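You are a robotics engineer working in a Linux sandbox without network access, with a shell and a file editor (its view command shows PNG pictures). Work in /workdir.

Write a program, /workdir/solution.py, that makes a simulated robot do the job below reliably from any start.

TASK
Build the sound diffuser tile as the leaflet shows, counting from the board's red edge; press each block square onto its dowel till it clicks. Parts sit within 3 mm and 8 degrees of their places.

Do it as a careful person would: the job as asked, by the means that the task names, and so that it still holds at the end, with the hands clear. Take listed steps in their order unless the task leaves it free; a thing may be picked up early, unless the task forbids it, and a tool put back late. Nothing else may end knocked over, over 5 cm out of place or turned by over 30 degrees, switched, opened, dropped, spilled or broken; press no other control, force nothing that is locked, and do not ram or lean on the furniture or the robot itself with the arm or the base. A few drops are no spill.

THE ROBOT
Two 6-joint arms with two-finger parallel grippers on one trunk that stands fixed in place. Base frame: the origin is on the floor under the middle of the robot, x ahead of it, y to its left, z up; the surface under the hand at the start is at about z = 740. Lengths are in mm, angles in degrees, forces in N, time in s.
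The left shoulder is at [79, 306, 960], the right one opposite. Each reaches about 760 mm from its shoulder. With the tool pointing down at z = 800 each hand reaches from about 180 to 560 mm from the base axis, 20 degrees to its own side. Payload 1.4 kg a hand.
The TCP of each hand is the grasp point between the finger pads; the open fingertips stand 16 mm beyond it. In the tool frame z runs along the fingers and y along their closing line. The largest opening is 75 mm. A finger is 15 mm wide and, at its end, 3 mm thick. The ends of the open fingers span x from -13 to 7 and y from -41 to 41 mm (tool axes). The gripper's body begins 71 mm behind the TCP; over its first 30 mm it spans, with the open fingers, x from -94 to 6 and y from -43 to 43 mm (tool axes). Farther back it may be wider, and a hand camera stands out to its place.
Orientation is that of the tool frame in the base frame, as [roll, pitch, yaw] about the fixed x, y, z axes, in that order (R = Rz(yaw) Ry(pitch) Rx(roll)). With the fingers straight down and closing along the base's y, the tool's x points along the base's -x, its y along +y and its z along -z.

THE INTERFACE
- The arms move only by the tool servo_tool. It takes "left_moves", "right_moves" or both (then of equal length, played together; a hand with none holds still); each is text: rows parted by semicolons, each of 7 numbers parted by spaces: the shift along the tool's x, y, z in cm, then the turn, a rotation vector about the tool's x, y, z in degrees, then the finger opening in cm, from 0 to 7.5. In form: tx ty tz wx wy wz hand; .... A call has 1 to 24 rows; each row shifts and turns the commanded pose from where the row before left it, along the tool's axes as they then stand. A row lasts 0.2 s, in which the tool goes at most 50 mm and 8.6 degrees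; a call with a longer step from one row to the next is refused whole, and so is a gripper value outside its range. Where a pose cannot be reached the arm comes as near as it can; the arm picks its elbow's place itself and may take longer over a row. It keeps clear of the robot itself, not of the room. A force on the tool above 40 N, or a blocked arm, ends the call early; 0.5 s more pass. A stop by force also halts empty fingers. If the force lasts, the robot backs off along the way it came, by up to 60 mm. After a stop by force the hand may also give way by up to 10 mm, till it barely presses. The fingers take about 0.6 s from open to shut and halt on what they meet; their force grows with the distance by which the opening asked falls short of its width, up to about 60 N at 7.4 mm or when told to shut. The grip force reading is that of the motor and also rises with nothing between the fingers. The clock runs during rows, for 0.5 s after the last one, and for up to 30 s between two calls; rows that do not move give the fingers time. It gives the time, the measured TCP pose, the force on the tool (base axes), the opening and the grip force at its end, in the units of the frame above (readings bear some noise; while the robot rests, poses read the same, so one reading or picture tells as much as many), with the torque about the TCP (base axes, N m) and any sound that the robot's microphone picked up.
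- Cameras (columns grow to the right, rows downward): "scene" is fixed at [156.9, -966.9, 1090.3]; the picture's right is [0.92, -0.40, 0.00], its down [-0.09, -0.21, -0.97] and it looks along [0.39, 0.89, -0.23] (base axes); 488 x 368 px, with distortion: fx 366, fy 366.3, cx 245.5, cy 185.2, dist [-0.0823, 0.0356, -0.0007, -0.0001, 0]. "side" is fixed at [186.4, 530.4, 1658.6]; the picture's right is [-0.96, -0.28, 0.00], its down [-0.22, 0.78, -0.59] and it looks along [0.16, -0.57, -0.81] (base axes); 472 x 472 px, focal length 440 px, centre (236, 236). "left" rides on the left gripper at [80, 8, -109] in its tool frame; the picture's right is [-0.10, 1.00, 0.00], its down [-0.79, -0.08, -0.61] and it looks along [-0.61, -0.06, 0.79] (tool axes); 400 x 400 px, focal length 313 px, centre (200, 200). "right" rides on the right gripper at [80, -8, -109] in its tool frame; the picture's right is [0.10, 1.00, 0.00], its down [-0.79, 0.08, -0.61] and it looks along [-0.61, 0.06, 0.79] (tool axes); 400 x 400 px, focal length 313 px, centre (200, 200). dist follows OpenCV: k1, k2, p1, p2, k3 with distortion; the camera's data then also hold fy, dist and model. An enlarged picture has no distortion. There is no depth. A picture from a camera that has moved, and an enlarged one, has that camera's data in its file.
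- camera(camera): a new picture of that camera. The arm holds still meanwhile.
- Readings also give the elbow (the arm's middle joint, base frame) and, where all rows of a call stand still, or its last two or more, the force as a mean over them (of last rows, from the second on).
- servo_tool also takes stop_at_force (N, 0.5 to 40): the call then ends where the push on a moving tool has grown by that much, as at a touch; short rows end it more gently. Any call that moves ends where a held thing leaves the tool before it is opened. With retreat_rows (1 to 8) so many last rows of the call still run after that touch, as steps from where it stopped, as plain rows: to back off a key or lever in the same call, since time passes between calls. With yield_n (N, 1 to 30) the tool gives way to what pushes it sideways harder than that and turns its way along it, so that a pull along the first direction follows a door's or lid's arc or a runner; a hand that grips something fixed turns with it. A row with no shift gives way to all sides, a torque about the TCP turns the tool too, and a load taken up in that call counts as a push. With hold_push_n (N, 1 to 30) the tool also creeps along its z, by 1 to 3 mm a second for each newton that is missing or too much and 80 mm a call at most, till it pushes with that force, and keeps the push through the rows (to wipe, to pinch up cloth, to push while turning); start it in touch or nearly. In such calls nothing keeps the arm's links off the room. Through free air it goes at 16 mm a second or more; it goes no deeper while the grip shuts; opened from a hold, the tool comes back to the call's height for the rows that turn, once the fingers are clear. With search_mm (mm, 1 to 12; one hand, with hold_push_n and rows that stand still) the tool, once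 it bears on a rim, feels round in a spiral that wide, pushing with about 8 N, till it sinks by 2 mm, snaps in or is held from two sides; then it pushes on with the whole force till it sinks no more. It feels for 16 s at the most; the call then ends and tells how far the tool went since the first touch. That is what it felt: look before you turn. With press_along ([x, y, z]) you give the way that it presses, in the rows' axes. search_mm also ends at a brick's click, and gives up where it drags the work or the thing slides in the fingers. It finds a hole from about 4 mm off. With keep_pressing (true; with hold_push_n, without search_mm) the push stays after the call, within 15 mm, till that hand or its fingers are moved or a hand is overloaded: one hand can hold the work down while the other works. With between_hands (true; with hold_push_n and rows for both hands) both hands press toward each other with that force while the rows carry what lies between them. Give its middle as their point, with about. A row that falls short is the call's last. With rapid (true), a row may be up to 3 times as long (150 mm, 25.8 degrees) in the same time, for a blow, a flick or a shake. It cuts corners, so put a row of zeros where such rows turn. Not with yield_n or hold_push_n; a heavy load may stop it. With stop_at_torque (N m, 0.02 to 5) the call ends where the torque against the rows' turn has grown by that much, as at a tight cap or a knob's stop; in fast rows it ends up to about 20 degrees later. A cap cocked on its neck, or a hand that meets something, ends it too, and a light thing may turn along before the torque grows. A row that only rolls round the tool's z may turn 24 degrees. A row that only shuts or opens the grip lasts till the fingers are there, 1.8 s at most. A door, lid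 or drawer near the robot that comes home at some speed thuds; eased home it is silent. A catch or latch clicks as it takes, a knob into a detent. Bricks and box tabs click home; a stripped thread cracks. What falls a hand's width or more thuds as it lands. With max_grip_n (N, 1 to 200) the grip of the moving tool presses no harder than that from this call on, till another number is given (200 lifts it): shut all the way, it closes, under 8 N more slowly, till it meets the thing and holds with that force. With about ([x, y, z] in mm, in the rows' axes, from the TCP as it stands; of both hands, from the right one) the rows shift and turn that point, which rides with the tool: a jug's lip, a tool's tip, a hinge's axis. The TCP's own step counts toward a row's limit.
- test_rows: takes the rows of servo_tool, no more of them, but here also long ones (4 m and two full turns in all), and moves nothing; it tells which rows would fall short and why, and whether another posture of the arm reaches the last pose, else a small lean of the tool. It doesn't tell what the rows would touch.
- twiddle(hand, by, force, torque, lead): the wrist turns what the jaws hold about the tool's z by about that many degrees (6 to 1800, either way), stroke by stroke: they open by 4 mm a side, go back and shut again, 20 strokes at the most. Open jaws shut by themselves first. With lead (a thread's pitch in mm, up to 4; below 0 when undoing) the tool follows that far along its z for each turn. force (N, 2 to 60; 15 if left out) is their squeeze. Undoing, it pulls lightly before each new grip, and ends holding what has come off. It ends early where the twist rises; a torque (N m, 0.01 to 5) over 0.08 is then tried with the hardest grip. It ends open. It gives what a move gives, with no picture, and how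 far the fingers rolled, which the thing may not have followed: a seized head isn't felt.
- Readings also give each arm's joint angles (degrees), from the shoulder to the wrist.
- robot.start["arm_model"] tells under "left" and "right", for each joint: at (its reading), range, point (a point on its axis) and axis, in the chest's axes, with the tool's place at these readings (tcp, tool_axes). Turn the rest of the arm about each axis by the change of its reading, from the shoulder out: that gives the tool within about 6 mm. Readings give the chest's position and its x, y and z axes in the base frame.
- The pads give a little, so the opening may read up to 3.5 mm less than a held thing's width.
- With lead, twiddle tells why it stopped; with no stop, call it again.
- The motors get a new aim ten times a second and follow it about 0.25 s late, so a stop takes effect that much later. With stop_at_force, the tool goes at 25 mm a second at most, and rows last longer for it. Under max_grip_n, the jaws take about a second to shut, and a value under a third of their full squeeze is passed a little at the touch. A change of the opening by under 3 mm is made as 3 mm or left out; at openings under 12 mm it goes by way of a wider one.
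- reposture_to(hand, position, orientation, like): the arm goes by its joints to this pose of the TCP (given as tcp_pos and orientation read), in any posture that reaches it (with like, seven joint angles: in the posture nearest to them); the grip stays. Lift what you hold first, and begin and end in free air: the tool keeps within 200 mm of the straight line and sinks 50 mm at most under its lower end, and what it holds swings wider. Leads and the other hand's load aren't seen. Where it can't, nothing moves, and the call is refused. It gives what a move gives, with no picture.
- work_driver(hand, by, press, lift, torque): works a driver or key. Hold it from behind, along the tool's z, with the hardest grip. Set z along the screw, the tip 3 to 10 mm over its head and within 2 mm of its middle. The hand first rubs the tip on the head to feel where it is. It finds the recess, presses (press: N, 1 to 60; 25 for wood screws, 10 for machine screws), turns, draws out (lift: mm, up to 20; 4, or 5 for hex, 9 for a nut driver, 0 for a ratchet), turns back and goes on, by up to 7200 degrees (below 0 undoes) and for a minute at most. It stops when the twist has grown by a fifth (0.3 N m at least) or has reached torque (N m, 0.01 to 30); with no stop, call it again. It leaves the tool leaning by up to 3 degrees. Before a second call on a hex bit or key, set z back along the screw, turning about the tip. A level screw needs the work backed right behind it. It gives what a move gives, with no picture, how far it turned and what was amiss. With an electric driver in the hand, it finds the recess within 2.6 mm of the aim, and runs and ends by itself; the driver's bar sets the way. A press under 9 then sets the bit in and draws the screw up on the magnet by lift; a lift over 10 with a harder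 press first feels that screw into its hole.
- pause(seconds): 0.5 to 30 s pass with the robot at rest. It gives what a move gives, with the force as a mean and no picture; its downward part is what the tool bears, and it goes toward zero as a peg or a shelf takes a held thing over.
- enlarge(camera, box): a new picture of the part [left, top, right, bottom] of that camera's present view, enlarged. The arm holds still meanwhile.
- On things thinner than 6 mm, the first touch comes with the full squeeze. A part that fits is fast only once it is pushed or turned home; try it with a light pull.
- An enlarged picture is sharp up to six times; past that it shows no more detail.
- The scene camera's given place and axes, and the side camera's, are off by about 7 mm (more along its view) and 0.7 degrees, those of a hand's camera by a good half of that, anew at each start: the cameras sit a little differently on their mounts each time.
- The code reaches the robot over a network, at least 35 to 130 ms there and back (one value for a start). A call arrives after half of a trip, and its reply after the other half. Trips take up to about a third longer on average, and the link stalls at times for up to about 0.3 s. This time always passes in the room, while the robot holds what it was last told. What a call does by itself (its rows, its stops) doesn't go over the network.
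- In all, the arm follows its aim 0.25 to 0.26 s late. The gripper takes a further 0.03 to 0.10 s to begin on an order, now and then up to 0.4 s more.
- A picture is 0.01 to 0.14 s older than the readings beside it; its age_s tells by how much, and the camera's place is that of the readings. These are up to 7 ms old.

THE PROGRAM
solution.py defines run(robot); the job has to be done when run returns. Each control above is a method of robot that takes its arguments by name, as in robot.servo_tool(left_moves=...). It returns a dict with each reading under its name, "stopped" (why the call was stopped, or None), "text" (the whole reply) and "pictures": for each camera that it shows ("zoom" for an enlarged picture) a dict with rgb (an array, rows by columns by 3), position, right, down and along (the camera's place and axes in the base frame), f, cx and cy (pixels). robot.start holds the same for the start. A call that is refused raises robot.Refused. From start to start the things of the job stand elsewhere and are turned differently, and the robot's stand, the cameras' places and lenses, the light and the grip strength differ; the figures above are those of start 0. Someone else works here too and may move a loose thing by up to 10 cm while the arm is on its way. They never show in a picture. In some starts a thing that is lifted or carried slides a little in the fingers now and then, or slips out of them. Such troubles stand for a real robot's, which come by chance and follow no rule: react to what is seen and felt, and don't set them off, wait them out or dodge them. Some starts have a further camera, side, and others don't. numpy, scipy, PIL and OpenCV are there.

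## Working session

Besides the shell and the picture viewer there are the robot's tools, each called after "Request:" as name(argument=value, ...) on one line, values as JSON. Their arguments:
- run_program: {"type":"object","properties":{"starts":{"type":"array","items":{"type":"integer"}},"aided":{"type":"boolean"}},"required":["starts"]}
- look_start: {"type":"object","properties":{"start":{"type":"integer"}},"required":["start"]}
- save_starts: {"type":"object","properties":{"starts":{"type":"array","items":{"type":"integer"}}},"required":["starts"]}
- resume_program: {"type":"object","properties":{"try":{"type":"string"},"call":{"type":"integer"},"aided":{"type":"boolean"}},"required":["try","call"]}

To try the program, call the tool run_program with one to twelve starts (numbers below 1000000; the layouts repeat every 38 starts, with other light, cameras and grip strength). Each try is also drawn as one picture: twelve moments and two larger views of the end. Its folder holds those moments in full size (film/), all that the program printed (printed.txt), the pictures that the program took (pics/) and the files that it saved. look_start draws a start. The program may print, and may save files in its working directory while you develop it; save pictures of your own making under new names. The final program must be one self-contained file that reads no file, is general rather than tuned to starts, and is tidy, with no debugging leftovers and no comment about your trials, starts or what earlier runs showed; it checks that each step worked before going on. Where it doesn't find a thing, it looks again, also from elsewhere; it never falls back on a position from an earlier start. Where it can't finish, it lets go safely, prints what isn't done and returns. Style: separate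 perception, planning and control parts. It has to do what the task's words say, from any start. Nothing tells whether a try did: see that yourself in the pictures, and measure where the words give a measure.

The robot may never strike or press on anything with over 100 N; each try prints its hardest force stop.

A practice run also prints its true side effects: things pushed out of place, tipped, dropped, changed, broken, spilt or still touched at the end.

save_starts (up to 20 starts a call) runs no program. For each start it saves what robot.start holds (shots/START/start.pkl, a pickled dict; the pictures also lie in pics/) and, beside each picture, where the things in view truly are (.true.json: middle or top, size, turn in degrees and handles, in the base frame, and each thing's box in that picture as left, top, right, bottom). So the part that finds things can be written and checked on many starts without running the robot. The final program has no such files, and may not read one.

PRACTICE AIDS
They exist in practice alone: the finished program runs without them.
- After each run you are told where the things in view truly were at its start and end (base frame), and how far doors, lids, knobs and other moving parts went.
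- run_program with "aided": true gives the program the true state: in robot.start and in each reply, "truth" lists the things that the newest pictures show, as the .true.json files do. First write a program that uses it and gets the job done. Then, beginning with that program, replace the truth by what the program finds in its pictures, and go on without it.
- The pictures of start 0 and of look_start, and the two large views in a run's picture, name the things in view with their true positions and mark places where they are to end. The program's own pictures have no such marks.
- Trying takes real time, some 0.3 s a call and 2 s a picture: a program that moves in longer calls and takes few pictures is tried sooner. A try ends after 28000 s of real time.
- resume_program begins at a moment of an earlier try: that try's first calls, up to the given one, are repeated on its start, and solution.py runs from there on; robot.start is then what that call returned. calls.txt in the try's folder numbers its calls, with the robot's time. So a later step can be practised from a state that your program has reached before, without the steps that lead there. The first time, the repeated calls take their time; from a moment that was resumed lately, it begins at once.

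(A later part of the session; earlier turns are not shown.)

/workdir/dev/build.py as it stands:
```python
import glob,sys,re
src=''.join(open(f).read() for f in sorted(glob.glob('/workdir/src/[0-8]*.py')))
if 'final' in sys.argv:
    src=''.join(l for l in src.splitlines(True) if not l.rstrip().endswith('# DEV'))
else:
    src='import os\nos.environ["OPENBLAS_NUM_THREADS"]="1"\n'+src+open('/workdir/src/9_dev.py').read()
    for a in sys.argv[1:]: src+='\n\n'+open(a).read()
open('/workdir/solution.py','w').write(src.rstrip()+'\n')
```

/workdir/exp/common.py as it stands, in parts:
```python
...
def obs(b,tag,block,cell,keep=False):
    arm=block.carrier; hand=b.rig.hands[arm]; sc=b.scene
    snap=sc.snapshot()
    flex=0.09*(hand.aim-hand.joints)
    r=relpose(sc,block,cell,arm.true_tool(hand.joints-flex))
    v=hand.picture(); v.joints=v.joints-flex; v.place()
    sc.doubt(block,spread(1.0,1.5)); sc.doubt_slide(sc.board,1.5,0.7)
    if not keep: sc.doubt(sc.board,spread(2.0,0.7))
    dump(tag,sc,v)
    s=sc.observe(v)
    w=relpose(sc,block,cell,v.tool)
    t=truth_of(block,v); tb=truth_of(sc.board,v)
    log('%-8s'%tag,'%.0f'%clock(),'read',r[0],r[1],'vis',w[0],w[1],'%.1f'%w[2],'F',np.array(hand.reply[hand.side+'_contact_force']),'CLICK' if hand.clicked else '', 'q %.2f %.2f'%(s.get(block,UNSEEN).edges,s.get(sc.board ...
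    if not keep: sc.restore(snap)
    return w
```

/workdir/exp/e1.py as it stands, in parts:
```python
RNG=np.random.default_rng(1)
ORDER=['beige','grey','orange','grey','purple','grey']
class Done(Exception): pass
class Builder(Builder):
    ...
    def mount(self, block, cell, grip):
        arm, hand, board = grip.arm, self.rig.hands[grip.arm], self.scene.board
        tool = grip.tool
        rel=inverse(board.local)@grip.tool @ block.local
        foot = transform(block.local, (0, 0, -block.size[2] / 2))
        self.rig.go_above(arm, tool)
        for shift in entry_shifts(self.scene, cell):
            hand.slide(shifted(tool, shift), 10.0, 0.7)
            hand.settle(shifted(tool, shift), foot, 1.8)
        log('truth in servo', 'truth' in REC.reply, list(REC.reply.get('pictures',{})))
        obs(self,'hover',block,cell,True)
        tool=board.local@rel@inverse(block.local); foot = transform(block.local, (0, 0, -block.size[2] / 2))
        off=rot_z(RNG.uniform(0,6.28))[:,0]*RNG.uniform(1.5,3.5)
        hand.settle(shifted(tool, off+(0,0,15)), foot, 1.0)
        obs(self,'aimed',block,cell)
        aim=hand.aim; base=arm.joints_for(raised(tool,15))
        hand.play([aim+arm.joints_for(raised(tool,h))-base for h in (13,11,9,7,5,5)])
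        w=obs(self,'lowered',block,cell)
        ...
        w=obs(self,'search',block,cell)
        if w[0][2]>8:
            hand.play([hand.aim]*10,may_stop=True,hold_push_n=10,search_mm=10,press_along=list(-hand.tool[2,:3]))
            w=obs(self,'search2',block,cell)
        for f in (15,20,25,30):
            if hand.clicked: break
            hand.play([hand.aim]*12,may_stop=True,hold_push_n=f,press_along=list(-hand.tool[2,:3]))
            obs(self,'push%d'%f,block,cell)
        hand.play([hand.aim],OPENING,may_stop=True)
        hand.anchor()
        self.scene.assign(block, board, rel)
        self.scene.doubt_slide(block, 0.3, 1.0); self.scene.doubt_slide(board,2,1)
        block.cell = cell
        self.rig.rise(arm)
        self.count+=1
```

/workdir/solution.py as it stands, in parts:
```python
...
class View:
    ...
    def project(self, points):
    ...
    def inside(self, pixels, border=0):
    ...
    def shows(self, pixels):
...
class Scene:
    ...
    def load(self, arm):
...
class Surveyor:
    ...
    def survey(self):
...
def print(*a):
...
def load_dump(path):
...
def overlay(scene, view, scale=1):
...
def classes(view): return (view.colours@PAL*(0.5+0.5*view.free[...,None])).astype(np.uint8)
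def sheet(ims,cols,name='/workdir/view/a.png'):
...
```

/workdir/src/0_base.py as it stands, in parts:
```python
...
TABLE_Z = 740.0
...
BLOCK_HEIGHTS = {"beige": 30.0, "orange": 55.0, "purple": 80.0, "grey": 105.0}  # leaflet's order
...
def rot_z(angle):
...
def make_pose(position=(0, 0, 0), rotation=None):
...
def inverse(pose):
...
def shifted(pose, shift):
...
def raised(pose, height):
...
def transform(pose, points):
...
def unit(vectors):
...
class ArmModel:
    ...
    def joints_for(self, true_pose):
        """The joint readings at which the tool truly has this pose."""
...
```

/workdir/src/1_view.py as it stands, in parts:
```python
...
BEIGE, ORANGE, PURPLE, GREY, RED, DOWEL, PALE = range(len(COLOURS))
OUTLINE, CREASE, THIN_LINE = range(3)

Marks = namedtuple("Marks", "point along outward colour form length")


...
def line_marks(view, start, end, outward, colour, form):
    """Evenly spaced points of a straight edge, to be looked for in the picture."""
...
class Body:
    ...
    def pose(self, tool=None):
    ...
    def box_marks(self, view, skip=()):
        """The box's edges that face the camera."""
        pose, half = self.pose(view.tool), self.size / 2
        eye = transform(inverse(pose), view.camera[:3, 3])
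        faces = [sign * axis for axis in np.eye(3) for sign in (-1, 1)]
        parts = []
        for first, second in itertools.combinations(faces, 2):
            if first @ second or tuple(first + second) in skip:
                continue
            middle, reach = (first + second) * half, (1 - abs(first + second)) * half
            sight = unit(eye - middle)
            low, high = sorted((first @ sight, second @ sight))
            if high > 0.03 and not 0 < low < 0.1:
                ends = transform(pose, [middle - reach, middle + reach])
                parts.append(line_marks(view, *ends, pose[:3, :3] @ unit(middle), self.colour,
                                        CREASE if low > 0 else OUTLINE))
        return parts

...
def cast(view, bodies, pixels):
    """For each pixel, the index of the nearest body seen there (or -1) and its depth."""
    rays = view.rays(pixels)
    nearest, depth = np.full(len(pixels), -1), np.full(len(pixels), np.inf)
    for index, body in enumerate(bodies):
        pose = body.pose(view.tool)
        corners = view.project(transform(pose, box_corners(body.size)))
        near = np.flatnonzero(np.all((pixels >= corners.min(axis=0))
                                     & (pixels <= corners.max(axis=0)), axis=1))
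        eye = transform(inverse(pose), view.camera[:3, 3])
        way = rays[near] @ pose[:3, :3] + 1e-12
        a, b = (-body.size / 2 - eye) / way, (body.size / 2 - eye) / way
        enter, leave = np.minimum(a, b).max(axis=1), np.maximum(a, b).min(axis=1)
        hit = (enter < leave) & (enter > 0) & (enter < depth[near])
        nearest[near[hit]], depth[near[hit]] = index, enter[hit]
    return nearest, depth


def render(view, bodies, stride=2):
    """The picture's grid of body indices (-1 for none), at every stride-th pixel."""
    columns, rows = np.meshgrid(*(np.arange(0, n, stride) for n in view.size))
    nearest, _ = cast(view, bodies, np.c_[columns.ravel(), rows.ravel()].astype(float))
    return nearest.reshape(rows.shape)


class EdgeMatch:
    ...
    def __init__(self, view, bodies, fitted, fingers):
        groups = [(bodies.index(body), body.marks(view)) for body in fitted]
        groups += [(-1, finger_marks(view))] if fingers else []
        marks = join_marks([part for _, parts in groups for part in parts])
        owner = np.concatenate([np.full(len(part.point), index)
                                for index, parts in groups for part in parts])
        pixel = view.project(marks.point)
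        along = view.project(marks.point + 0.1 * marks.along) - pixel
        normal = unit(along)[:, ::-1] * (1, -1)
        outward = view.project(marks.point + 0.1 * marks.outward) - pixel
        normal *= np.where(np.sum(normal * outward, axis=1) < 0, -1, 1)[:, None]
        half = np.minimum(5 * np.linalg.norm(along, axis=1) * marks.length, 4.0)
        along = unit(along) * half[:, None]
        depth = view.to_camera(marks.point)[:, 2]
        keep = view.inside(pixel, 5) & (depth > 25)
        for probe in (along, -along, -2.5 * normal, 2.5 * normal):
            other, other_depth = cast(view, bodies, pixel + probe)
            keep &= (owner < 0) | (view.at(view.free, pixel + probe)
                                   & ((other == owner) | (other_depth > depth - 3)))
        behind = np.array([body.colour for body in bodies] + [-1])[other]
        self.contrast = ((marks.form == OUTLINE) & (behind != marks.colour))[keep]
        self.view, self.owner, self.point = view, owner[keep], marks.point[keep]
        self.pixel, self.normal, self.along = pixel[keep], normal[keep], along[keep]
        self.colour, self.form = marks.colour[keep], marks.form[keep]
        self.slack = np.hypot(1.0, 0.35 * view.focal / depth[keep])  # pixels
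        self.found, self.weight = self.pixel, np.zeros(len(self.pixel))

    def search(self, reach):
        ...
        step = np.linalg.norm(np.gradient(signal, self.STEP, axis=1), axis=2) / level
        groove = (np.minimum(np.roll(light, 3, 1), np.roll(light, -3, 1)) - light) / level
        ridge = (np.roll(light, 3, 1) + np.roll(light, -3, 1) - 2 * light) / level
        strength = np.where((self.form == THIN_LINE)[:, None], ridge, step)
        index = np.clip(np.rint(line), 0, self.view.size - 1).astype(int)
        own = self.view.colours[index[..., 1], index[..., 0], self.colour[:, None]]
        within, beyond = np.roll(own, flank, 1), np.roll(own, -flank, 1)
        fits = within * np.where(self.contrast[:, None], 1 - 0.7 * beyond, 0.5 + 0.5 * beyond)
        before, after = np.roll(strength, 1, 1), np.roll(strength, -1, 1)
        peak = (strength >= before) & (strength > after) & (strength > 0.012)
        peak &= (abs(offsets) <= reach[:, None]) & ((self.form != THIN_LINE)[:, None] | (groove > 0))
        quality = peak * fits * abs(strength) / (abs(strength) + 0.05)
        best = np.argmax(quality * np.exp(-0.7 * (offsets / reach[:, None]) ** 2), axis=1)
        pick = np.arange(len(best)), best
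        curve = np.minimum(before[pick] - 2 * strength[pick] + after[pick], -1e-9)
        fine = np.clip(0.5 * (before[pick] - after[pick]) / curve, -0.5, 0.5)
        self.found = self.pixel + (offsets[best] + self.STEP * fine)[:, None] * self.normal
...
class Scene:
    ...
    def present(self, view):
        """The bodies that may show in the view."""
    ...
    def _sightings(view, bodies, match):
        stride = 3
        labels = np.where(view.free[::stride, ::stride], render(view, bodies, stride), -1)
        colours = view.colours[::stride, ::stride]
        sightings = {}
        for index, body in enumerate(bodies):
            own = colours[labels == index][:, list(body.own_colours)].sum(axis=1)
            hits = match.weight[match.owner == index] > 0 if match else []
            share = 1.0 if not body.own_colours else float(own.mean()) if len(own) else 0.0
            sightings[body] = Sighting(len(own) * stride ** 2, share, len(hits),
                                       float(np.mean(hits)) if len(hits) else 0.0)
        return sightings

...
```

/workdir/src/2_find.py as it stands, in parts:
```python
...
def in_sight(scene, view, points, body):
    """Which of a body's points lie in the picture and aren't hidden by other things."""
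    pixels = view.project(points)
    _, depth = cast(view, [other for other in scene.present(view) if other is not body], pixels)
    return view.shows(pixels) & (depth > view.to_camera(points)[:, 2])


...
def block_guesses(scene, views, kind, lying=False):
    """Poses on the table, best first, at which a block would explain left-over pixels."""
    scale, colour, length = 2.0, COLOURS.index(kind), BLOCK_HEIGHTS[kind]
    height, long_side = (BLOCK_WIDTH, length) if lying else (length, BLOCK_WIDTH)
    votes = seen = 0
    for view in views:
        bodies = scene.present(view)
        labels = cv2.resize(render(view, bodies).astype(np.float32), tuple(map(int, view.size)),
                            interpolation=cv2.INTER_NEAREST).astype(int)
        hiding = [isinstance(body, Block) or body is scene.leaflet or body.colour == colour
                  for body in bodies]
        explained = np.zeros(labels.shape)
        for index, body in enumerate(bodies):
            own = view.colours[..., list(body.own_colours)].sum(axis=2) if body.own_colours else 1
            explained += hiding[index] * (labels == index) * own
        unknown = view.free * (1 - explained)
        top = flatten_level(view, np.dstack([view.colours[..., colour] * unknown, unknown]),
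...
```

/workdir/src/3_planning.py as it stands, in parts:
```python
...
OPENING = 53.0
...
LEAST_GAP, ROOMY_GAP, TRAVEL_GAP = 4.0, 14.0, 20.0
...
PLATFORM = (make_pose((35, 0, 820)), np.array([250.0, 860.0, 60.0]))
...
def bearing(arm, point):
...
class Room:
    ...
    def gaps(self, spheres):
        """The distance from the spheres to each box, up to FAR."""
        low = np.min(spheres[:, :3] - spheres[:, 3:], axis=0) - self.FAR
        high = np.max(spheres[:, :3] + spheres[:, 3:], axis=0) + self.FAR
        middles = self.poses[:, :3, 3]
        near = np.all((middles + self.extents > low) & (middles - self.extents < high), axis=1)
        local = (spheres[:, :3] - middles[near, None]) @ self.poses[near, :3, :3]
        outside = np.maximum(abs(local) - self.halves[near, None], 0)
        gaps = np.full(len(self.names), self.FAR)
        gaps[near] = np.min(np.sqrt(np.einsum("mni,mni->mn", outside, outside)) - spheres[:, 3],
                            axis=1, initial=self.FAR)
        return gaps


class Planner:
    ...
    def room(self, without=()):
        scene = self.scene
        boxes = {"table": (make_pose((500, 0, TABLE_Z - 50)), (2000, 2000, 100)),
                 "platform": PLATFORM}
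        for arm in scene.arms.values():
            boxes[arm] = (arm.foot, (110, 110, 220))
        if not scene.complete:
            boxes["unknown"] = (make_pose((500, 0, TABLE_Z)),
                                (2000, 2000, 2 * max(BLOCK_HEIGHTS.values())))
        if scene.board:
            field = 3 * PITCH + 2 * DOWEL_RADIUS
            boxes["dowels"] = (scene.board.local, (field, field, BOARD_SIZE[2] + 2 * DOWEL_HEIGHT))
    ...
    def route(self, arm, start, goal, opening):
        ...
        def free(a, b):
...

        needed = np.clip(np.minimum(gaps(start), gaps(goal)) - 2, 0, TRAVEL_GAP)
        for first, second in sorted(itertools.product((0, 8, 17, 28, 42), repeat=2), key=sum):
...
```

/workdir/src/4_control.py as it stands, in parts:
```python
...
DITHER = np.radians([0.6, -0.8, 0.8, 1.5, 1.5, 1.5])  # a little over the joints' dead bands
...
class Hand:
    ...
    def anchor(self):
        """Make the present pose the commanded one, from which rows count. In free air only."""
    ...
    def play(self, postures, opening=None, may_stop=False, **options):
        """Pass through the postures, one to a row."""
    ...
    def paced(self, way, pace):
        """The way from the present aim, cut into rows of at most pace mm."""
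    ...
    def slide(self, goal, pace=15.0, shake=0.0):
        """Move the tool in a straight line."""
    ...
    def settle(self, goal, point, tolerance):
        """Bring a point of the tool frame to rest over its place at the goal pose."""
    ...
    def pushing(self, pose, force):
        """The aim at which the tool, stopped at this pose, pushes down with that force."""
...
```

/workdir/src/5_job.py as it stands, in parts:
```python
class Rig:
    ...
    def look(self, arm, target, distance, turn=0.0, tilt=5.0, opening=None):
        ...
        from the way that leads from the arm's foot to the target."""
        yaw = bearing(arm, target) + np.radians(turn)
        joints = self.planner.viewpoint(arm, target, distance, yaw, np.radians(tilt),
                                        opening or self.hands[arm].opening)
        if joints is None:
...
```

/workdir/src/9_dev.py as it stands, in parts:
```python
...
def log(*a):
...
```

```bash
cd /workdir && cat > dev/crop.py <<'EOF'
import sys,glob; sys.path.insert(0,'/workdir')
from solution import *
# args: run:x,y,z ...   crops of the best survey views round that point
rows=[]
for a in sys.argv[1:]:
    run,p=a.split(':'); p=np.array(eval(p),float); c=[]
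    for f in sorted(glob.glob('/workdir/runs/%s/dump/*survey.pkl'%run)):
        sc,v=load_dump(f); u=v.project(p)
        if v.shows(u) and v.inside(u,15): c.append((np.linalg.norm((v.camera[:3,3]-p)*(1,1,.6)),sc,v,u))
    c.sort(key=lambda e:e[0]); row=[]
    for _,sc,v,u in c[:3]:
        for im in (overlay(sc,v,2),cv2.resize(classes(v),None,fx=2,fy=2)):
            row.append(cv2.getRectSubPix(im,(180,180),tuple(2*u)))
    rows+=row+[np.zeros((180,180,3),np.uint8)]*(6-len(row))
sheet(rows,6)
EOF
python3 dev/crop.py 011_start4:470,-332,800 011_start4:326,-471,770 011_start4:545,-365,770 011_start2:0,0,0 011_start9:622,138,800 2>&1 | tail -3; python3 - <<'EOF'
import pickle,glob
for r in ('011_start2','011_start25','011_start23','011_start11'):
    T={}
    for f in glob.glob('/workdir/runs/%s/dump/*survey.pkl'%r):
        for t in pickle.load(open(f,'rb'))['truth']: T[t['name'][0],tuple(map(int,t['centre'][:2]))]=1
    print(r,' '.join('%s%d,%d'%(k,*c) for k,c in sorted(T)))
EOF
```

```text
011_start2 b265,287 b325,-322 b337,116 b483,-216 d415,-40 g349,-205 g384,232 g393,-270 g548,212 o265,-235 o269,64 o446,123 o476,235 p244,-341 p244,-47 p317,214
011_start25 b352,-3 b362,144 b395,241 b461,226 d521,52 g442,322 g537,242 g580,-212 g599,-129 o353,324 o480,-207 o517,331 o528,-128 p427,-137 p602,213 p631,340
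011_start23 b425,228 b446,-200 b449,145 b553,176 d524,-5 g368,-319 g376,156 g543,-219 g583,260 o380,83 o441,297 o643,-223 o762,-205 p365,255 p366,-91 p719,307
011_start11 b285,-137 b369,-297 b392,-402 b701,145 d458,-140 g372,53 g434,106 g466,-393 g632,-410 o306,29 o314,-466 o318,-365 o366,141 p434,47 p449,-311 p520,47
```

```bash
cd /workdir && python3 dev/crop.py 011_start4:470,-332,800 011_start4:326,-471,770 011_start23:583,260,800 011_start2:244,-341,780 011_start2:244,-47,780 011_start25:580,-212,800 011_start25:353,324,770 2>&1 | tail -3
```

```text
(no output)
```

View /workdir/view/a.png

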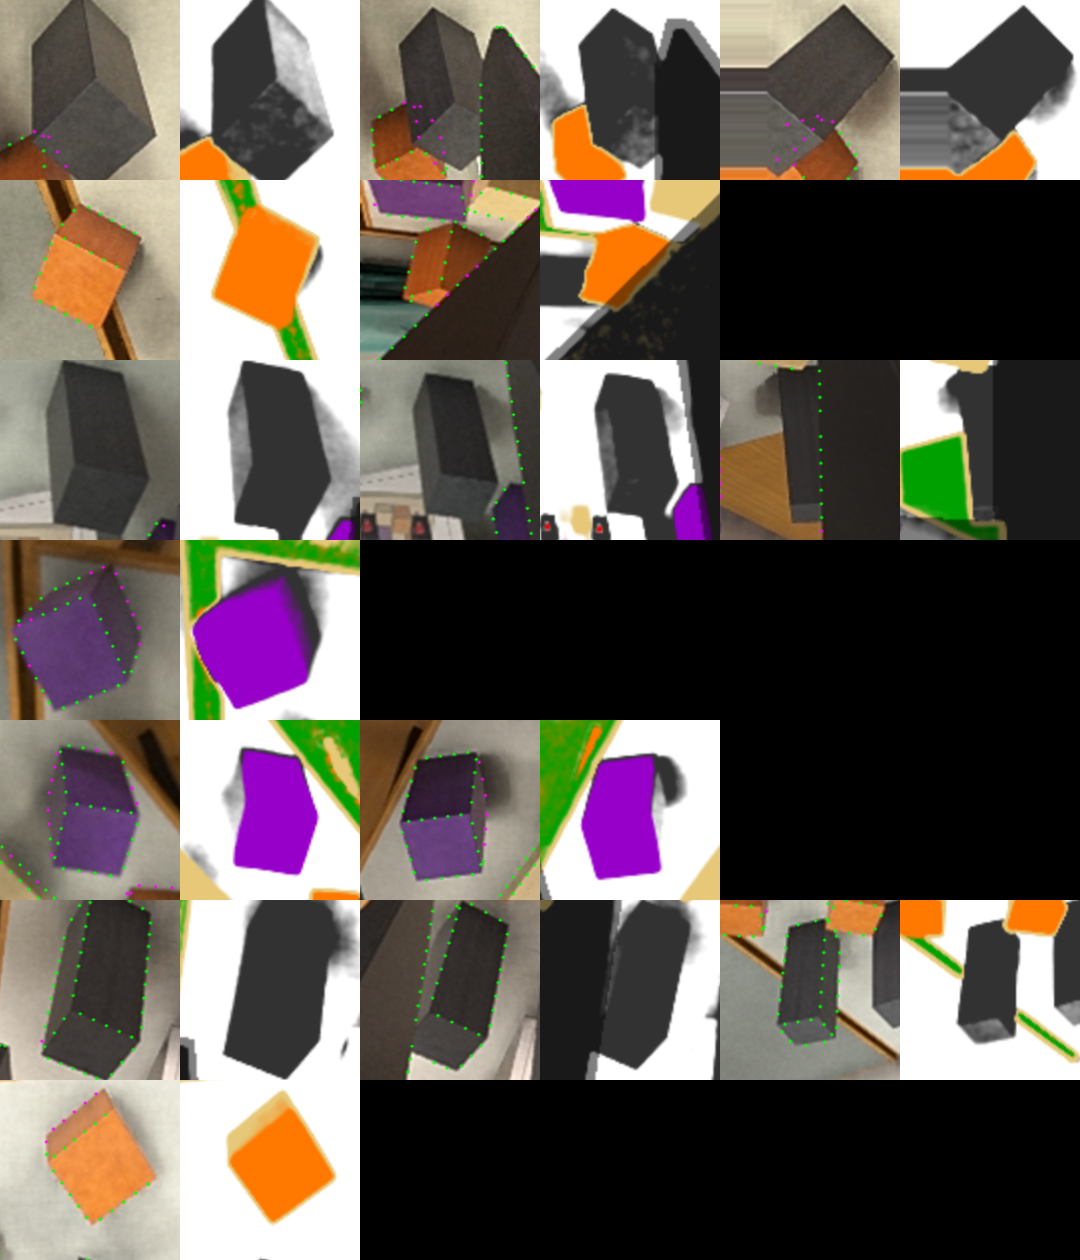

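```bash
cd /workdir && python3 - <<'EOF'
p='/workdir/src/3_planning.py'; s=open(p).read()
s=s.replace('''        """The distance from the spheres to each box, up to FAR."""''','''        """The distance from the spheres to each box, up to FAR; below zero where they overlap."""''')
s=s.replace('''        outside = np.maximum(abs(local) - self.halves[near, None], 0)
        gaps = np.full(len(self.names), self.FAR)
        gaps[near] = np.min(np.sqrt(np.einsum("mni,mni->mn", outside, outside)) - spheres[:, 3],
                            axis=1, initial=self.FAR)
''','''        beyond = abs(local) - self.halves[near, None]
        distances = np.linalg.norm(np.maximum(beyond, 0), axis=2) + np.minimum(beyond.max(axis=2), 0)
        gaps = np.full(len(self.names), self.FAR)
        gaps[near] = np.min(distances - spheres[:, 3], axis=1, initial=self.FAR)
''')
s=s.replace('''                 "platform": PLATFORM}''','''                 "unknown": (make_pose((500, 0, TABLE_Z)), (2000, 2000, 2 * BLOCK_HEIGHTS["grey"])),
                 "platform": PLATFORM}''')
s=s.replace('''        if not scene.complete:
            boxes["unknown"] = (make_pose((500, 0, TABLE_Z)),
                                (2000, 2000, 2 * max(BLOCK_HEIGHTS.values())))
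''','')
s=s.replace("needed = np.clip(np.minimum(gaps(start), gaps(goal)) - 2, 0, TRAVEL_GAP)","needed = np.minimum(np.minimum(gaps(start), gaps(goal)) - 2, TRAVEL_GAP)")
open(p,'w').write(s)

p='/workdir/src/1_view.py'; s=open(p).read()
s=s.replace("OUTLINE, CREASE, THIN_LINE = range(3)","OUTLINE, CREASE, THIN_LINE, SHEEN = range(4)\nGRAZING = 0.35  # a face seen more obliquely than this sine mirrors the table and loses its colour")
s=s.replace('''                parts.append(line_marks(view, *ends, pose[:3, :3] @ unit(middle), self.colour,
                                        CREASE if low > 0 else OUTLINE))''','''                form = CREASE if low > 0 else OUTLINE if high > GRAZING else SHEEN
                parts.append(line_marks(view, *ends, pose[:3, :3] @ unit(middle), self.colour, form))''')
s=s.replace('''    """For each pixel, the index of the nearest body seen there (or -1) and its depth."""
    rays = view.rays(pixels)
    nearest, depth = np.full(len(pixels), -1), np.full(len(pixels), np.inf)
''','''    """For each pixel, the index of the nearest body seen there (or -1), its depth and the sine
    of the angle at which the ray meets it."""
    rays = view.rays(pixels)
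    nearest, depth = np.full(len(pixels), -1), np.full(len(pixels), np.inf)
    facing = np.zeros(len(pixels))
''')
s=s.replace('''        nearest[near[hit]], depth[near[hit]] = index, enter[hit]
    return nearest, depth
''','''        nearest[near[hit]], depth[near[hit]] = index, enter[hit]
        facing[near[hit]] = np.max(abs(unit(way)) * (np.minimum(a, b) == enter[:, None]), axis=1)[hit]
    return Hits(nearest, depth, facing)
''')
s=s.replace('''    """The picture's grid of body indices (-1 for none), at every stride-th pixel."""''','''    """The hits of the whole picture, as grids of every stride-th pixel."""''')
s=s.replace('''    nearest, _ = cast(view, bodies, np.c_[columns.ravel(), rows.ravel()].astype(float))
    return nearest.reshape(rows.shape)''','''    hits = cast(view, bodies, np.c_[columns.ravel(), rows.ravel()].astype(float))
    return Hits(*(field.reshape(rows.shape) for field in hits))''')
s=s.replace('''Marks = namedtuple("Marks", "point along outward colour form length")''','''Marks = namedtuple("Marks", "point along outward colour form length")
Hits = namedtuple("Hits", "body depth facing")''')
s=s.replace("other, other_depth = cast(view, bodies, pixel + probe)","other, other_depth, _ = cast(view, bodies, pixel + probe)")
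s=s.replace('''        before, after = np.roll(strength, 1, 1)''','''        fits = np.maximum(fits, 0.3 * (self.form == SHEEN)[:, None])
        before, after = np.roll(strength, 1, 1)''')
s=s.replace('''        labels = np.where(view.free[::stride, ::stride], render(view, bodies, stride), -1)
        colours = view.colours[::stride, ::stride]''','''        labels, _, facing = render(view, bodies, stride)
        labels[~view.free[::stride, ::stride] | (facing < GRAZING)] = -1
        colours = view.colours[::stride, ::stride]''')
open(p,'w').write(s)

p='/workdir/src/2_find.py'; s=open(p).read()
s=s.replace("    _, depth = cast(view, [other for other in scene.present(view) if other is not body], pixels)","    depth = cast(view, [other for other in scene.present(view) if other is not body], pixels).depth")
s=s.replace('''        labels = cv2.resize(render(view, bodies).astype(np.float32), tuple(map(int, view.size)),
                            interpolation=cv2.INTER_NEAREST).astype(int)''','''        labels = cv2.resize(np.float32(render(view, bodies).body), tuple(map(int, view.size)),
                            interpolation=cv2.INTER_NEAREST).astype(int)''')
open(p,'w').write(s)
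p='/workdir/src/5_job.py'; s=open(p).read()
s=s.replace('''        yaw = bearing(arm, target) + np.radians(turn)
''','''        yaw = bearing(arm, target) + np.radians(turn)
        opening = None if self.scene.load(arm) else opening
''')
open(p,'w').write(s)
s=open('/workdir/exp/e1.py').read()
a=s.index("        log('truth in servo'"); b=s.index("        hand.play([hand.aim],OPENING")
s=s[:a]+'''        D2=DITHER*(-1,1,1,1,-1,-1)
        def shake(qs,sh): return [q+sh*(DITHER,-DITHER,D2,-D2)[i%4]*(i<len(qs)-1) for i,q in enumerate(qs)]
        for trial in range(4):
            obs(self,'hover',block,cell,True)
            tool=board.local@rel@inverse(block.local); foot = transform(block.local, (0, 0, -block.size[2] / 2))
            off=rot_z(RNG.uniform(0,6.28))[:,0]*RNG.uniform(1.5,3.0)*(trial<3)
            t=shifted(tool,off)
            hand.slide(raised(t,18),10,.7); hand.settle(raised(t,18), foot, 1.2)
            sh=(0,0.8,0.8,0.8)[trial]
            hand.play(shake([arm.joints_for(raised(t,h)) for h in (16,14,13,12,11,10,10)],.6))
            obs(self,'touch',block,cell)
            hand.play(shake([hand.pushing(raised(t,11),f) for f in np.linspace(1,4,13)],sh))
            w=obs(self,'4N/%g'%sh,block,cell)
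            if w[0][2]>7:
                hand.play(shake([hand.pushing(raised(t,11),f) for f in np.linspace(4,10,9)],sh))
                w=obs(self,'10N',block,cell)
            if trial<3: hand.play(shake([arm.joints_for(raised(tool,h)) for h in np.linspace(3,20,13)],.6))
        for f in (10,14,18,24):
            if hand.clicked: break
            q=hand.pushing(tool,f); hand.play(shake(hand.paced([q],6)+[q]*4,.5),may_stop=True)
            obs(self,'push%d'%f,block,cell)
        hand.play(hand.paced([hand.pushing(tool,1)],10))
'''+s[b:].replace("        hand.anchor()\n","")
s=s.replace("['beige','grey','orange','grey','purple','grey']","['beige','orange','grey']")
open('/workdir/exp/e2.py','w').write(s)
s=open('/workdir/exp/common.py').read()
a=s.index("    log('%-8s'"); b=s.index("    if not keep: sc.restore")
s=s[:a]+"""    log('%-6s'%tag,'r',r[0],'v',w[0],w[1],'F%.0f'%hand.reply[hand.side+'_contact_force'][2],'CLICK' if hand.clicked else '','T',t and '%.1f %d'%(t['centre'][2]-760-block.size[2]/2,t['tilt']),tb and '%d,%d,%d'%(*tb['centre'][:2],tb['yaw']) if keep else '')\n"""+s[b:]
open('/workdir/exp/common.py','w').write(s)
EOF
python3 dev/build.py exp/common.py exp/e2.py
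```

```text
(no output)
```

Request:
run_program(starts=[0,9], aided=true)

```text
start 0: the program crashed; ended at 121 s after 65 calls; force stops 0; side effects: df beige is still touched; picture: runs/013_start0/film.png
truly, at the start (base frame, mm): dowel board middle [497.0, -151.0, 756.0], turned -87.0 degrees; purple block middle [517.0, 137.0, 780.0], turned 21.0 degrees; beige block middle [607.0, 126.0, 755.0], turned -48.0 degrees; grey block middle [385.0, -440.0, 792.0], turned 100.0 degrees; orange block middle [763.0, -428.0, 767.0], turned -39.0 degrees; beige block middle [367.0, -326.0, 755.0], turned -92.0 degrees; grey block middle [355.0, 53.0, 792.0], turned 56.0 degrees; orange block middle [348.0, -54.0, 767.0], turned 100.0 degrees; purple block middle [453.0, -378.0, 780.0], turned -151.0 degrees; orange block middle [432.0, 34.0, 767.0], turned -122.0 degrees; purple block middle [586.0, 30.0, 780.0], turned 105.0 degrees; beige block middle [353.0, -192.0, 755.0], turned 79.0 degrees; grey block middle [575.0, -377.0, 792.0], turned -7.0 degrees; orange block middle [495.0, -297.0, 767.0], turned -114.0 degrees; beige block middle [432.0, -296.0, 755.0], turned 102.0 degrees; grey block middle [520.0, 44.0, 792.0], turned 172.0 degrees
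truly, at the end (base frame, mm): dowel board middle [497.0, -151.0, 756.0], turned -87.0 degrees; purple block middle [517.0, 137.0, 780.0], turned 21.0 degrees; beige block middle [607.0, 126.0, 755.0], turned -48.0 degrees; grey block middle [385.0, -440.0, 792.0], turned 100.0 degrees; orange block middle [763.0, -428.0, 767.0], turned -39.0 degrees; beige block middle [367.0, -326.0, 755.0], turned -92.0 degrees; grey block middle [355.0, 53.0, 792.0], turned 56.0 degrees; orange block middle [348.0, -54.0, 767.0], turned 100.0 degrees; purple block middle [453.0, -378.0, 780.0], turned -151.0 degrees; orange block middle [432.0, 34.0, 767.0], turned -122.0 degrees; purple block middle [586.0, 30.0, 780.0], turned 105.0 degrees; beige block middle [555.0, -128.0, 785.0], turned -177.0 degrees; grey block middle [575.0, -377.0, 792.0], turned -7.0 degrees; orange block middle [495.0, -297.0, 767.0], turned -114.0 degrees; beige block middle [432.0, -296.0, 755.0], turned 102.0 degrees; grey block middle [520.0, 44.0, 792.0], turned 172.0 degrees
Traceback (most recent call last):
  File "solution.py", line 1947, in run
    builder.build()
    ~~~~~~~~~~~~~^^
  File "solution.py", line 1775, in build
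    self.take_step()
    ~~~~~~~~~~~~~~^^
  File "solution.py", line 1789, in take_step
    self.deliver(held[0])
    ~~~~~~~~~~~~^^^^^^^^^
  File "solution.py", line 1863, in deliver
    self.mount(block, self.transfer.cell, self.transfer.put)
    ~~~~~~~~~~^^^^^^^^^^^^^^^^^^^^^^^^^^^^^^^^^^^^^^^^^^^^^^
  File "solution.py", line 2089, in mount
    w=obs(self,'4N/%g'%sh,block,cell)
  File "solution.py", line 2047, in obs
    dump(tag,sc,v)
    ~~~~^^^^^^^^^^
  File "solution.py", line 2010, in dump
    pickle.dump(dict(state=state(scene),picture=view.picture,side=view.arm.side,opening=view.opening,truth=view.truth,poses=(view.tool,view.camera)),open('dump/%03d_%s.pkl'%(REC.k,tag),'wb'))
                                                                                                                                                     ~~~~^^^^^^^^^^^^^^^^^^^^^^^^^^^^^^^^^^^^^
FileNotFoundError: [Errno 2] No such file or directory: 'dump/025_4N/0.pkl'

start 9: the program crashed; ended at 126 s after 67 calls; force stops 0; side effects: df beige is still touched; picture: runs/013_start9/film.png
truly, at the start (base frame, mm): dowel board middle [510.0, -122.0, 756.0], turned -88.0 degrees; purple block middle [525.0, 128.0, 780.0], turned -110.0 degrees; beige block middle [352.0, 48.0, 755.0], turned 105.0 degrees; grey block middle [509.0, -403.0, 792.0], turned -162.0 degrees; orange block middle [393.0, -407.0, 767.0], turned -125.0 degrees; beige block middle [501.0, -324.0, 755.0], turned -161.0 degrees; grey block middle [410.0, 106.0, 792.0], turned 2.0 degrees; orange block middle [428.0, 166.0, 767.0], turned -13.0 degrees; purple block middle [433.0, -283.0, 780.0], turned -52.0 degrees; orange block middle [364.0, -80.0, 767.0], turned 155.0 degrees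; purple block middle [578.0, 58.0, 780.0], turned 87.0 degrees; beige block middle [363.0, -252.0, 755.0], turned 63.0 degrees; grey block middle [581.0, -415.0, 792.0], turned 26.0 degrees; orange block middle [576.0, -338.0, 767.0], turned -44.0 degrees; beige block middle [501.0, 48.0, 755.0], turned 121.0 degrees; grey block middle [622.0, 138.0, 792.0], turned -150.0 degrees
truly, at the end (base frame, mm): dowel board middle [510.0, -122.0, 756.0], turned -88.0 degrees; purple block middle [525.0, 128.0, 780.0], turned -110.0 degrees; beige block middle [352.0, 48.0, 755.0], turned 105.0 degrees; grey block middle [509.0, -403.0, 792.0], turned -162.0 degrees; orange block middle [393.0, -407.0, 767.0], turned -125.0 degrees; beige block middle [501.0, -324.0, 755.0], turned -161.0 degrees; grey block middle [410.0, 106.0, 792.0], turned 2.0 degrees; orange block middle [428.0, 166.0, 767.0], turned -13.0 degrees; purple block middle [433.0, -283.0, 780.0], turned -52.0 degrees; orange block middle [364.0, -80.0, 767.0], turned 155.0 degrees; purple block middle [578.0, 58.0, 780.0], turned 87.0 degrees; beige block middle [568.0, -100.0, 785.0], turned 92.0 degrees; grey block middle [581.0, -415.0, 792.0], turned 26.0 degrees; orange block middle [576.0, -338.0, 767.0], turned -44.0 degrees; beige block middle [501.0, 48.0, 755.0], turned 121.0 degrees; grey block middle [622.0, 138.0, 792.0], turned -150.0 degrees
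Traceback (most recent call last):
  File "solution.py", line 1947, in run
    builder.build()
    ~~~~~~~~~~~~~^^
  File "solution.py", line 1775, in build
    self.take_step()
    ~~~~~~~~~~~~~~^^
  File "solution.py", line 1789, in take_step
    self.deliver(held[0])
    ~~~~~~~~~~~~^^^^^^^^^
  File "solution.py", line 1863, in deliver
    self.mount(block, self.transfer.cell, self.transfer.put)
    ~~~~~~~~~~^^^^^^^^^^^^^^^^^^^^^^^^^^^^^^^^^^^^^^^^^^^^^^
  File "solution.py", line 2089, in mount
    w=obs(self,'4N/%g'%sh,block,cell)
  File "solution.py", line 2047, in obs
    dump(tag,sc,v)
    ~~~~^^^^^^^^^^
  File "solution.py", line 2010, in dump
    pickle.dump(dict(state=state(scene),picture=view.picture,side=view.arm.side,opening=view.opening,truth=view.truth,poses=(view.tool,view.camera)),open('dump/%03d_%s.pkl'%(REC.k,tag),'wb'))
                                                                                                                                                     ~~~~^^^^^^^^^^^^^^^^^^^^^^^^^^^^^^^^^^^^^
FileNotFoundError: [Errno 2] No such file or directory: 'dump/025_4N/0.pkl'
```

```bash
cd /workdir && for s in 0 9; do grep -v "^guess\|^board\|   see\|settle" runs/013_start$s/log.txt | sed 's/  */ /g; s/\[ /[/g' | cut -c1-160 | head -70; echo; done
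```

```text
plan pbgobgopo-pbgobg [722.8 -138.2 872.6]
TRANSFER 70.1 46 beige block [348.5 -189.6] right [-11.1 15. ] (0, 1) [92.7 15. ]
hover r [-0.4 1.3 14.3] v [-0.5 -0.8 13.2] [0. 0.2] F-1 T 14.0 0 497,-151,-87
touch r [-0.6 2.2 9.6] v [-1.5 2. 9.8] [-0.5 -0. ] F0 T 11.0 1 

plan pbgobgopo-pbgobg [722.1 -142.2 873. ]
TRANSFER 69.3 46 beige block [357. -252.4] right [-27.5 22. ] (0, 1) [1.8 22. ]
hover r [-1.6 -0.2 15.3] v [-1.5 -0.7 14.5] [0.2 -0.1] F-1 T 15.0 0 510,-122,-88
touch r [-1.1 -0.5 11.4] v [-1.1 -1.3 10.8] [0. 0.] F-0 T 12.0 0 
```

```bash
cd /workdir && sed -i "s#4N/%g#4N_%g#" exp/e2.py && python3 dev/build.py exp/common.py exp/e2.py
```

```text
(no output)
```

Request:
run_program(starts=[0,9], aided=true)

```text
start 0: the program ran to its end; ended at 407 s after 237 calls; force stops 0; side effects: none; picture: runs/014_start0/film.png
truly, at the start (base frame, mm): dowel board middle [497.0, -151.0, 756.0], turned -87.0 degrees; purple block middle [517.0, 137.0, 780.0], turned 21.0 degrees; beige block middle [607.0, 126.0, 755.0], turned -48.0 degrees; grey block middle [385.0, -440.0, 792.0], turned 100.0 degrees; orange block middle [763.0, -428.0, 767.0], turned -39.0 degrees; beige block middle [367.0, -326.0, 755.0], turned -92.0 degrees; grey block middle [355.0, 53.0, 792.0], turned 56.0 degrees; orange block middle [348.0, -54.0, 767.0], turned 100.0 degrees; purple block middle [453.0, -378.0, 780.0], turned -151.0 degrees; orange block middle [432.0, 34.0, 767.0], turned -122.0 degrees; purple block middle [586.0, 30.0, 780.0], turned 105.0 degrees; beige block middle [353.0, -192.0, 755.0], turned 79.0 degrees; grey block middle [575.0, -377.0, 792.0], turned -7.0 degrees; orange block middle [495.0, -297.0, 767.0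], turned -114.0 degrees; beige block middle [432.0, -296.0, 755.0], turned 102.0 degrees; grey block middle [520.0, 44.0, 792.0], turned 172.0 degrees
truly, at the end (base frame, mm): dowel board middle [497.0, -152.0, 756.0], turned -87.0 degrees; purple block middle [517.0, 137.0, 780.0], turned 21.0 degrees; beige block middle [607.0, 126.0, 755.0], turned -48.0 degrees; grey block middle [385.0, -440.0, 792.0], turned 100.0 degrees; orange block middle [763.0, -428.0, 767.0], turned -39.0 degrees; beige block middle [367.0, -326.0, 755.0], turned -92.0 degrees; grey block middle [355.0, 53.0, 792.0], turned 56.0 degrees; orange block middle [348.0, -54.0, 767.0], turned 100.0 degrees; purple block middle [453.0, -378.0, 780.0], turned -151.0 degrees; orange block middle [432.0, 34.0, 767.0], turned -122.0 degrees; purple block middle [586.0, 30.0, 780.0], turned 105.0 degrees; beige block middle [513.0, -91.0, 775.0], turned -176.0 degrees; grey block middle [558.0, -169.0, 813.0], turned 93.0 degrees; orange block middle [560.0, -209.0, 788.0], turned 4.0 degrees; beige block middle [432.0, -296.0, 755.0], turned 102.0 degrees; grey block middle [520.0, 44.0, 792.0], turned 172.0 degrees
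The tile is built.

start 9: the program crashed; ended at 115 s after 67 calls; force stops 0; side effects: df beige is still touched; picture: runs/014_start9/film.png
truly, at the start (base frame, mm): dowel board middle [510.0, -122.0, 756.0], turned -88.0 degrees; purple block middle [525.0, 128.0, 780.0], turned -110.0 degrees; beige block middle [352.0, 48.0, 755.0], turned 105.0 degrees; grey block middle [509.0, -403.0, 792.0], turned -162.0 degrees; orange block middle [393.0, -407.0, 767.0], turned -125.0 degrees; beige block middle [501.0, -324.0, 755.0], turned -161.0 degrees; grey block middle [410.0, 106.0, 792.0], turned 2.0 degrees; orange block middle [428.0, 166.0, 767.0], turned -13.0 degrees; purple block middle [433.0, -283.0, 780.0], turned -52.0 degrees; orange block middle [364.0, -80.0, 767.0], turned 155.0 degrees; purple block middle [578.0, 58.0, 780.0], turned 87.0 degrees; beige block middle [363.0, -252.0, 755.0], turned 63.0 degrees; grey block middle [581.0, -415.0, 792.0], turned 26.0 degrees; orange block middle [576.0, -338.0, 767.0], turned -44.0 degrees; beige block middle [501.0, 48.0, 755.0], turned 121.0 degrees; grey block middle [622.0, 138.0, 792.0], turned -150.0 degrees
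truly, at the end (base frame, mm): dowel board middle [510.0, -122.0, 756.0], turned -88.0 degrees; purple block middle [525.0, 128.0, 780.0], turned -110.0 degrees; beige block middle [352.0, 48.0, 755.0], turned 105.0 degrees; grey block middle [509.0, -403.0, 792.0], turned -162.0 degrees; orange block middle [393.0, -407.0, 767.0], turned -125.0 degrees; beige block middle [501.0, -324.0, 755.0], turned -161.0 degrees; grey block middle [410.0, 106.0, 792.0], turned 2.0 degrees; orange block middle [428.0, 166.0, 767.0], turned -13.0 degrees; purple block middle [433.0, -283.0, 780.0], turned -52.0 degrees; orange block middle [364.0, -80.0, 767.0], turned 155.0 degrees; purple block middle [578.0, 58.0, 780.0], turned 87.0 degrees; beige block middle [569.0, -100.0, 776.0], turned 92.0 degrees; grey block middle [581.0, -415.0, 792.0], turned 26.0 degrees; orange block middle [576.0, -338.0, 767.0], turned -44.0 degrees; beige block middle [501.0, 48.0, 755.0], turned 121.0 degrees; grey block middle [622.0, 138.0, 792.0], turned -150.0 degrees
Traceback (most recent call last):
  File "solution.py", line 1947, in run
    builder.build()
    ~~~~~~~~~~~~~^^
  File "solution.py", line 1775, in build
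    self.take_step()
    ~~~~~~~~~~~~~~^^
  File "solution.py", line 1789, in take_step
    self.deliver(held[0])
    ~~~~~~~~~~~~^^^^^^^^^
  File "solution.py", line 1863, in deliver
    self.mount(block, self.transfer.cell, self.transfer.put)
    ~~~~~~~~~~^^^^^^^^^^^^^^^^^^^^^^^^^^^^^^^^^^^^^^^^^^^^^^
  File "solution.py", line 2093, in mount
    if trial<3: hand.play(shake([arm.joints_for(raised(tool,h)) for h in np.linspace(3,20,13)],.6))
                ~~~~~~~~~^^^^^^^^^^^^^^^^^^^^^^^^^^^^^^^^^^^^^^^^^^^^^^^^^^^^^^^^^^^^^^^^^^^^^^^^^^
  File "solution.py", line 1519, in play
    self.reply = self.robot.servo_tool(**{self.side + "_moves": text}, **options)
                 ~~~~~~~~~~~~~~~~~~~~~^^^^^^^^^^^^^^^^^^^^^^^^^^^^^^^^^^^^^^^^^^^
  File "solution.py", line 1978, in call
    try: r=getattr(s.robot,name)(**kw)
           ~~~~~~~~~~~~~~~~~~~~~^^^^^^
Refused: row 1 steps farther than a row can; nothing moved
```

```bash
cd /workdir && for s in 0 9; do grep -v "^guess\|^board\|   see\|settle" runs/014_start$s/log.txt | sed 's/  */ /g; s/\[ /[/g' | cut -c1-160 | head -70; echo; done
```

```text
plan p-gobgopo-pbg-bg [722.5 -138.5 872.7]
TRANSFER 67.9 46 beige block [348.5 -189.8] right [-11. 15.] (1, 0) [92.8 15. ]
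hover r [0.4 -1. 17.3] v [0.5 -1.8 16.5] [-0.1 0.1] F-1 T 17.0 1 497,-151,-87
touch r [-0.5 0.1 10.3] v [-1.5 0.4 10.6] [-0.2 0.2] F0 T 11.0 1 
4N_0 r [0.5 0.4 1. ] v [0.1 0.8 1. ] [-0.8 0.2] F1 T 2.0 1 
hover r [-2. -3.4 15.3] v [-2.7 -2. 15.6] [0.9 -0. ] F-1 T 16.0 1 497,-151,-87
touch r [1. 0.7 9.3] v [0.5 0.1 9.1] [0.1 0.3] F-0 T 10.0 1 
4N_0.8 r [0.4 0.2 1.2] v [0. 0.7 0.4] [0.9 0.6] F-1 T 2.0 1 
hover r [-1.4 -1.2 17.8] v [-1.4 -0.6 17.6] [0.5 -0.1] F-1 T 19.0 1 497,-151,-87
touch r [-1.5 1. 11.4] v [-2.4 2.2 11.3] [0.1 -0.2] F-1 T 12.0 1 
4N_0.8 r [1.7 -0.8 0.8] v [0. 1.1 0.2] [0.4 0.3] F2 T 1.0 1 
hover r [0.5 -0.3 18.3] v [-0.3 0.9 18.2] [0.5 -0.4] F-1 T 19.0 1 497,-151,-87
touch r [-0.5 -1.9 10.9] v [-0.8 -1.7 11.1] [0.1 -0.2] F-0 T 12.0 1 
4N_0.8 r [1.3 -0.4 1. ] v [0.1 0.9 0.5] [0.8 -0.4] F-1 T 2.0 2 
push10 r [1.7 0.8 0.4] v [0.2 0.8 -0.1] [0.5 -0.1] F8 T 1.0 1 
push14 r [2.3 1. 0.6] v [0.3 0.8 -0.2] [0.3 -0.3] F13 T 1.0 1 
push18 r [3.3 1.3 0.2] v [0.4 1.3 -1.3] [-0. 0.2] F17 CLICK T 0.0 0 
TRANSFER 177.5 104 orange block [490.7 -294.9] right [-24.2 15. ] (0, 3) [92.9 15. ]
hover r [0.7 -1.4 15. ] v [0.8 -0.9 14.3] [0.4 -0. ] F-1 T 15.5 1 497,-151,-87
touch r [0.2 -0. 9.1] v [-0.2 0.6 8.8] [0.3 -0.3] F-2 T 10.5 1 
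4N_0 r [0.9 0.1 0.7] v [-0.1 1.2 -0. ] [0.3 -0.6] F2 T 1.5 1 
hover r [-0.3 1.3 16. ] v [-1.6 0.3 14.7] [0.7 -0.2] F-0 T 15.5 1 497,-151,-87
touch r [1.2 -1.9 9.7] v [-0.7 -0.3 9.2] [0.2 -0.4] F1 T 10.5 1 
4N_0.8 r [1.5 -0.3 0.8] v [-0.1 1.5 0. ] [0.4 -0.7] F1 T 1.5 1 
hover r [-0.1 -0.3 16.3] v [-1.6 1.5 15.4] [0.8 -0.3] F-0 T 16.5 1 496,-152,-87
touch r [1.7 0. 8.5] v [0.6 2. 8.7] [-0.5 -0.1] F-0 T 10.5 1 
4N_0.8 r [0.2 0.6 0.1] v [-0.1 1.4 -0.2] [0.1 -0. ] F0 T 1.5 1 
hover r [-1.2 -1.4 13.9] v [-2.1 0.3 14. ] [0.7 -0.3] F-0 T 15.5 1 496,-152,-87
touch r [1.5 0.3 10.3] v [0.3 -0.8 10.1] [0.3 -0. ] F0 T 11.5 1 
4N_0.8 r [1.8 0.8 0.7] v [-0.1 1.2 -0.1] [0.3 -0.6] F0 T 1.5 1 
push10 r [3.1 0.7 0.6] v [0.2 1.2 -0.4] [0.1 -0.6] F9 T 1.5 1 
push14 r [3.8 1. 0.4] v [0.2 1.3 -0.6] [-0.1 -0.6] F14 T 0.5 1 
push18 r [3.4 1.1 -0.9] v [0.2 1.5 -1.5] [-0.2 0.4] F16 CLICK T 0.5 0 
TRANSFER 265.4 156 grey block [570.9 -375.7] right [-7.9 15. ] (0, 2) [2.7 15. ]
TRANSFER 292.1 170 grey block [565.2 -330.1] right [-89.7 15. ] (0, 2) [3.1 15. ]
hover r [-2.2 -0.4 14.1] v [-3.2 0.9 14.5] [1.2 0.2] F-2 T 15.5 1 497,-152,-87
touch r [0.7 -0.2 7.5] v [0.5 -0.2 7.1] [0.4 -0.1] F-0 T 7.5 0 
4N_0 r [0.8 0.6 0.4] v [0.4 -0.3 0.8] [0.5 0.1] F2 T 1.5 0 
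hover r [-3.3 0. 12.5] v [-3.2 -1.1 12. ] [0.7 -0. ] F-0 T 12.5 0 497,-152,-87
touch r [1.1 -0.4 8. ] v [0.5 -0. 7.6] [-0. 0.3] F-0 T 8.5 1 
4N_0.8 r [1. -0.4 0.9] v [0.4 0. 0.7] [0.4 0.2] F-2 T 1.5 0 
hover r [-2.8 -2.3 11.8] v [-3.4 -0.6 11.9] [0.8 -0.3] F0 T 12.5 0 497,-152,-87
touch r [1.4 -1.2 6.4] v [0.6 -0.4 5.2] [0.1 -0.7] F-0 T 5.5 1 
4N_0.8 r [1.6 -0.9 1.4] v [0.5 -0.3 0.9] [0.6 -0.7] F1 T 1.5 1 
hover r [-1.5 -0.2 16.2] v [-1.3 -1.7 15.9] [0.6 -0. ] F-1 T 16.5 0 497,-152,-87
touch r [1.6 -1.4 3.5] v [0.5 -0.5 3.5] [-0.1 -0.2] F-0 T 4.5 1 
4N_0.8 r [1.5 0.2 1.6] v [0.4 -0.2 0.9] [0.1 -0.3] F2 T 1.5 1 
push10 r [2.4 0.5 1.5] v [0.6 -0.3 0.6] [-0.3 -0.2] F10 T 1.5 1 
push14 r [3.6 -1.3 1.3] v [0.7 -0.3 0.4] [-0.7 -0.4] F13 T 0.5 1 
push18 r [5.9 1.3 0.8] v [0.8 -0.3 -0.5] [0.3 -0. ] F16 CLICK T 0.5 0 

plan pbgobgopo-pbgobg [727.4 -144. 872.5]
TRANSFER 67.7 46 beige block [361.5 -253.6] right [-27.6 22. ] (0, 1) [1.6 22. ]
hover r [-1.2 -0.4 14.9] v [-1.8 0.6 14.3] [0.1 -0.1] F0 T 15.0 0 510,-122,-88
touch r [-0.1 0.7 11.3] v [-0.8 0.5 10.4] [-0.5 -0.1] F0 T 11.0 1 
4N_0 r [1.9 1. 9.9] v [0.7 0.5 9. ] [-0.8 -0.2] F2 T 10.0 1 
10N r [2.4 1.4 2.3] v [1.3 -0.1 0.1] [-0.8 -0.2] F6 T 1.0 1 
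!! refused 67 servo_tool row 1 steps farther than a row can; nothing moved
```

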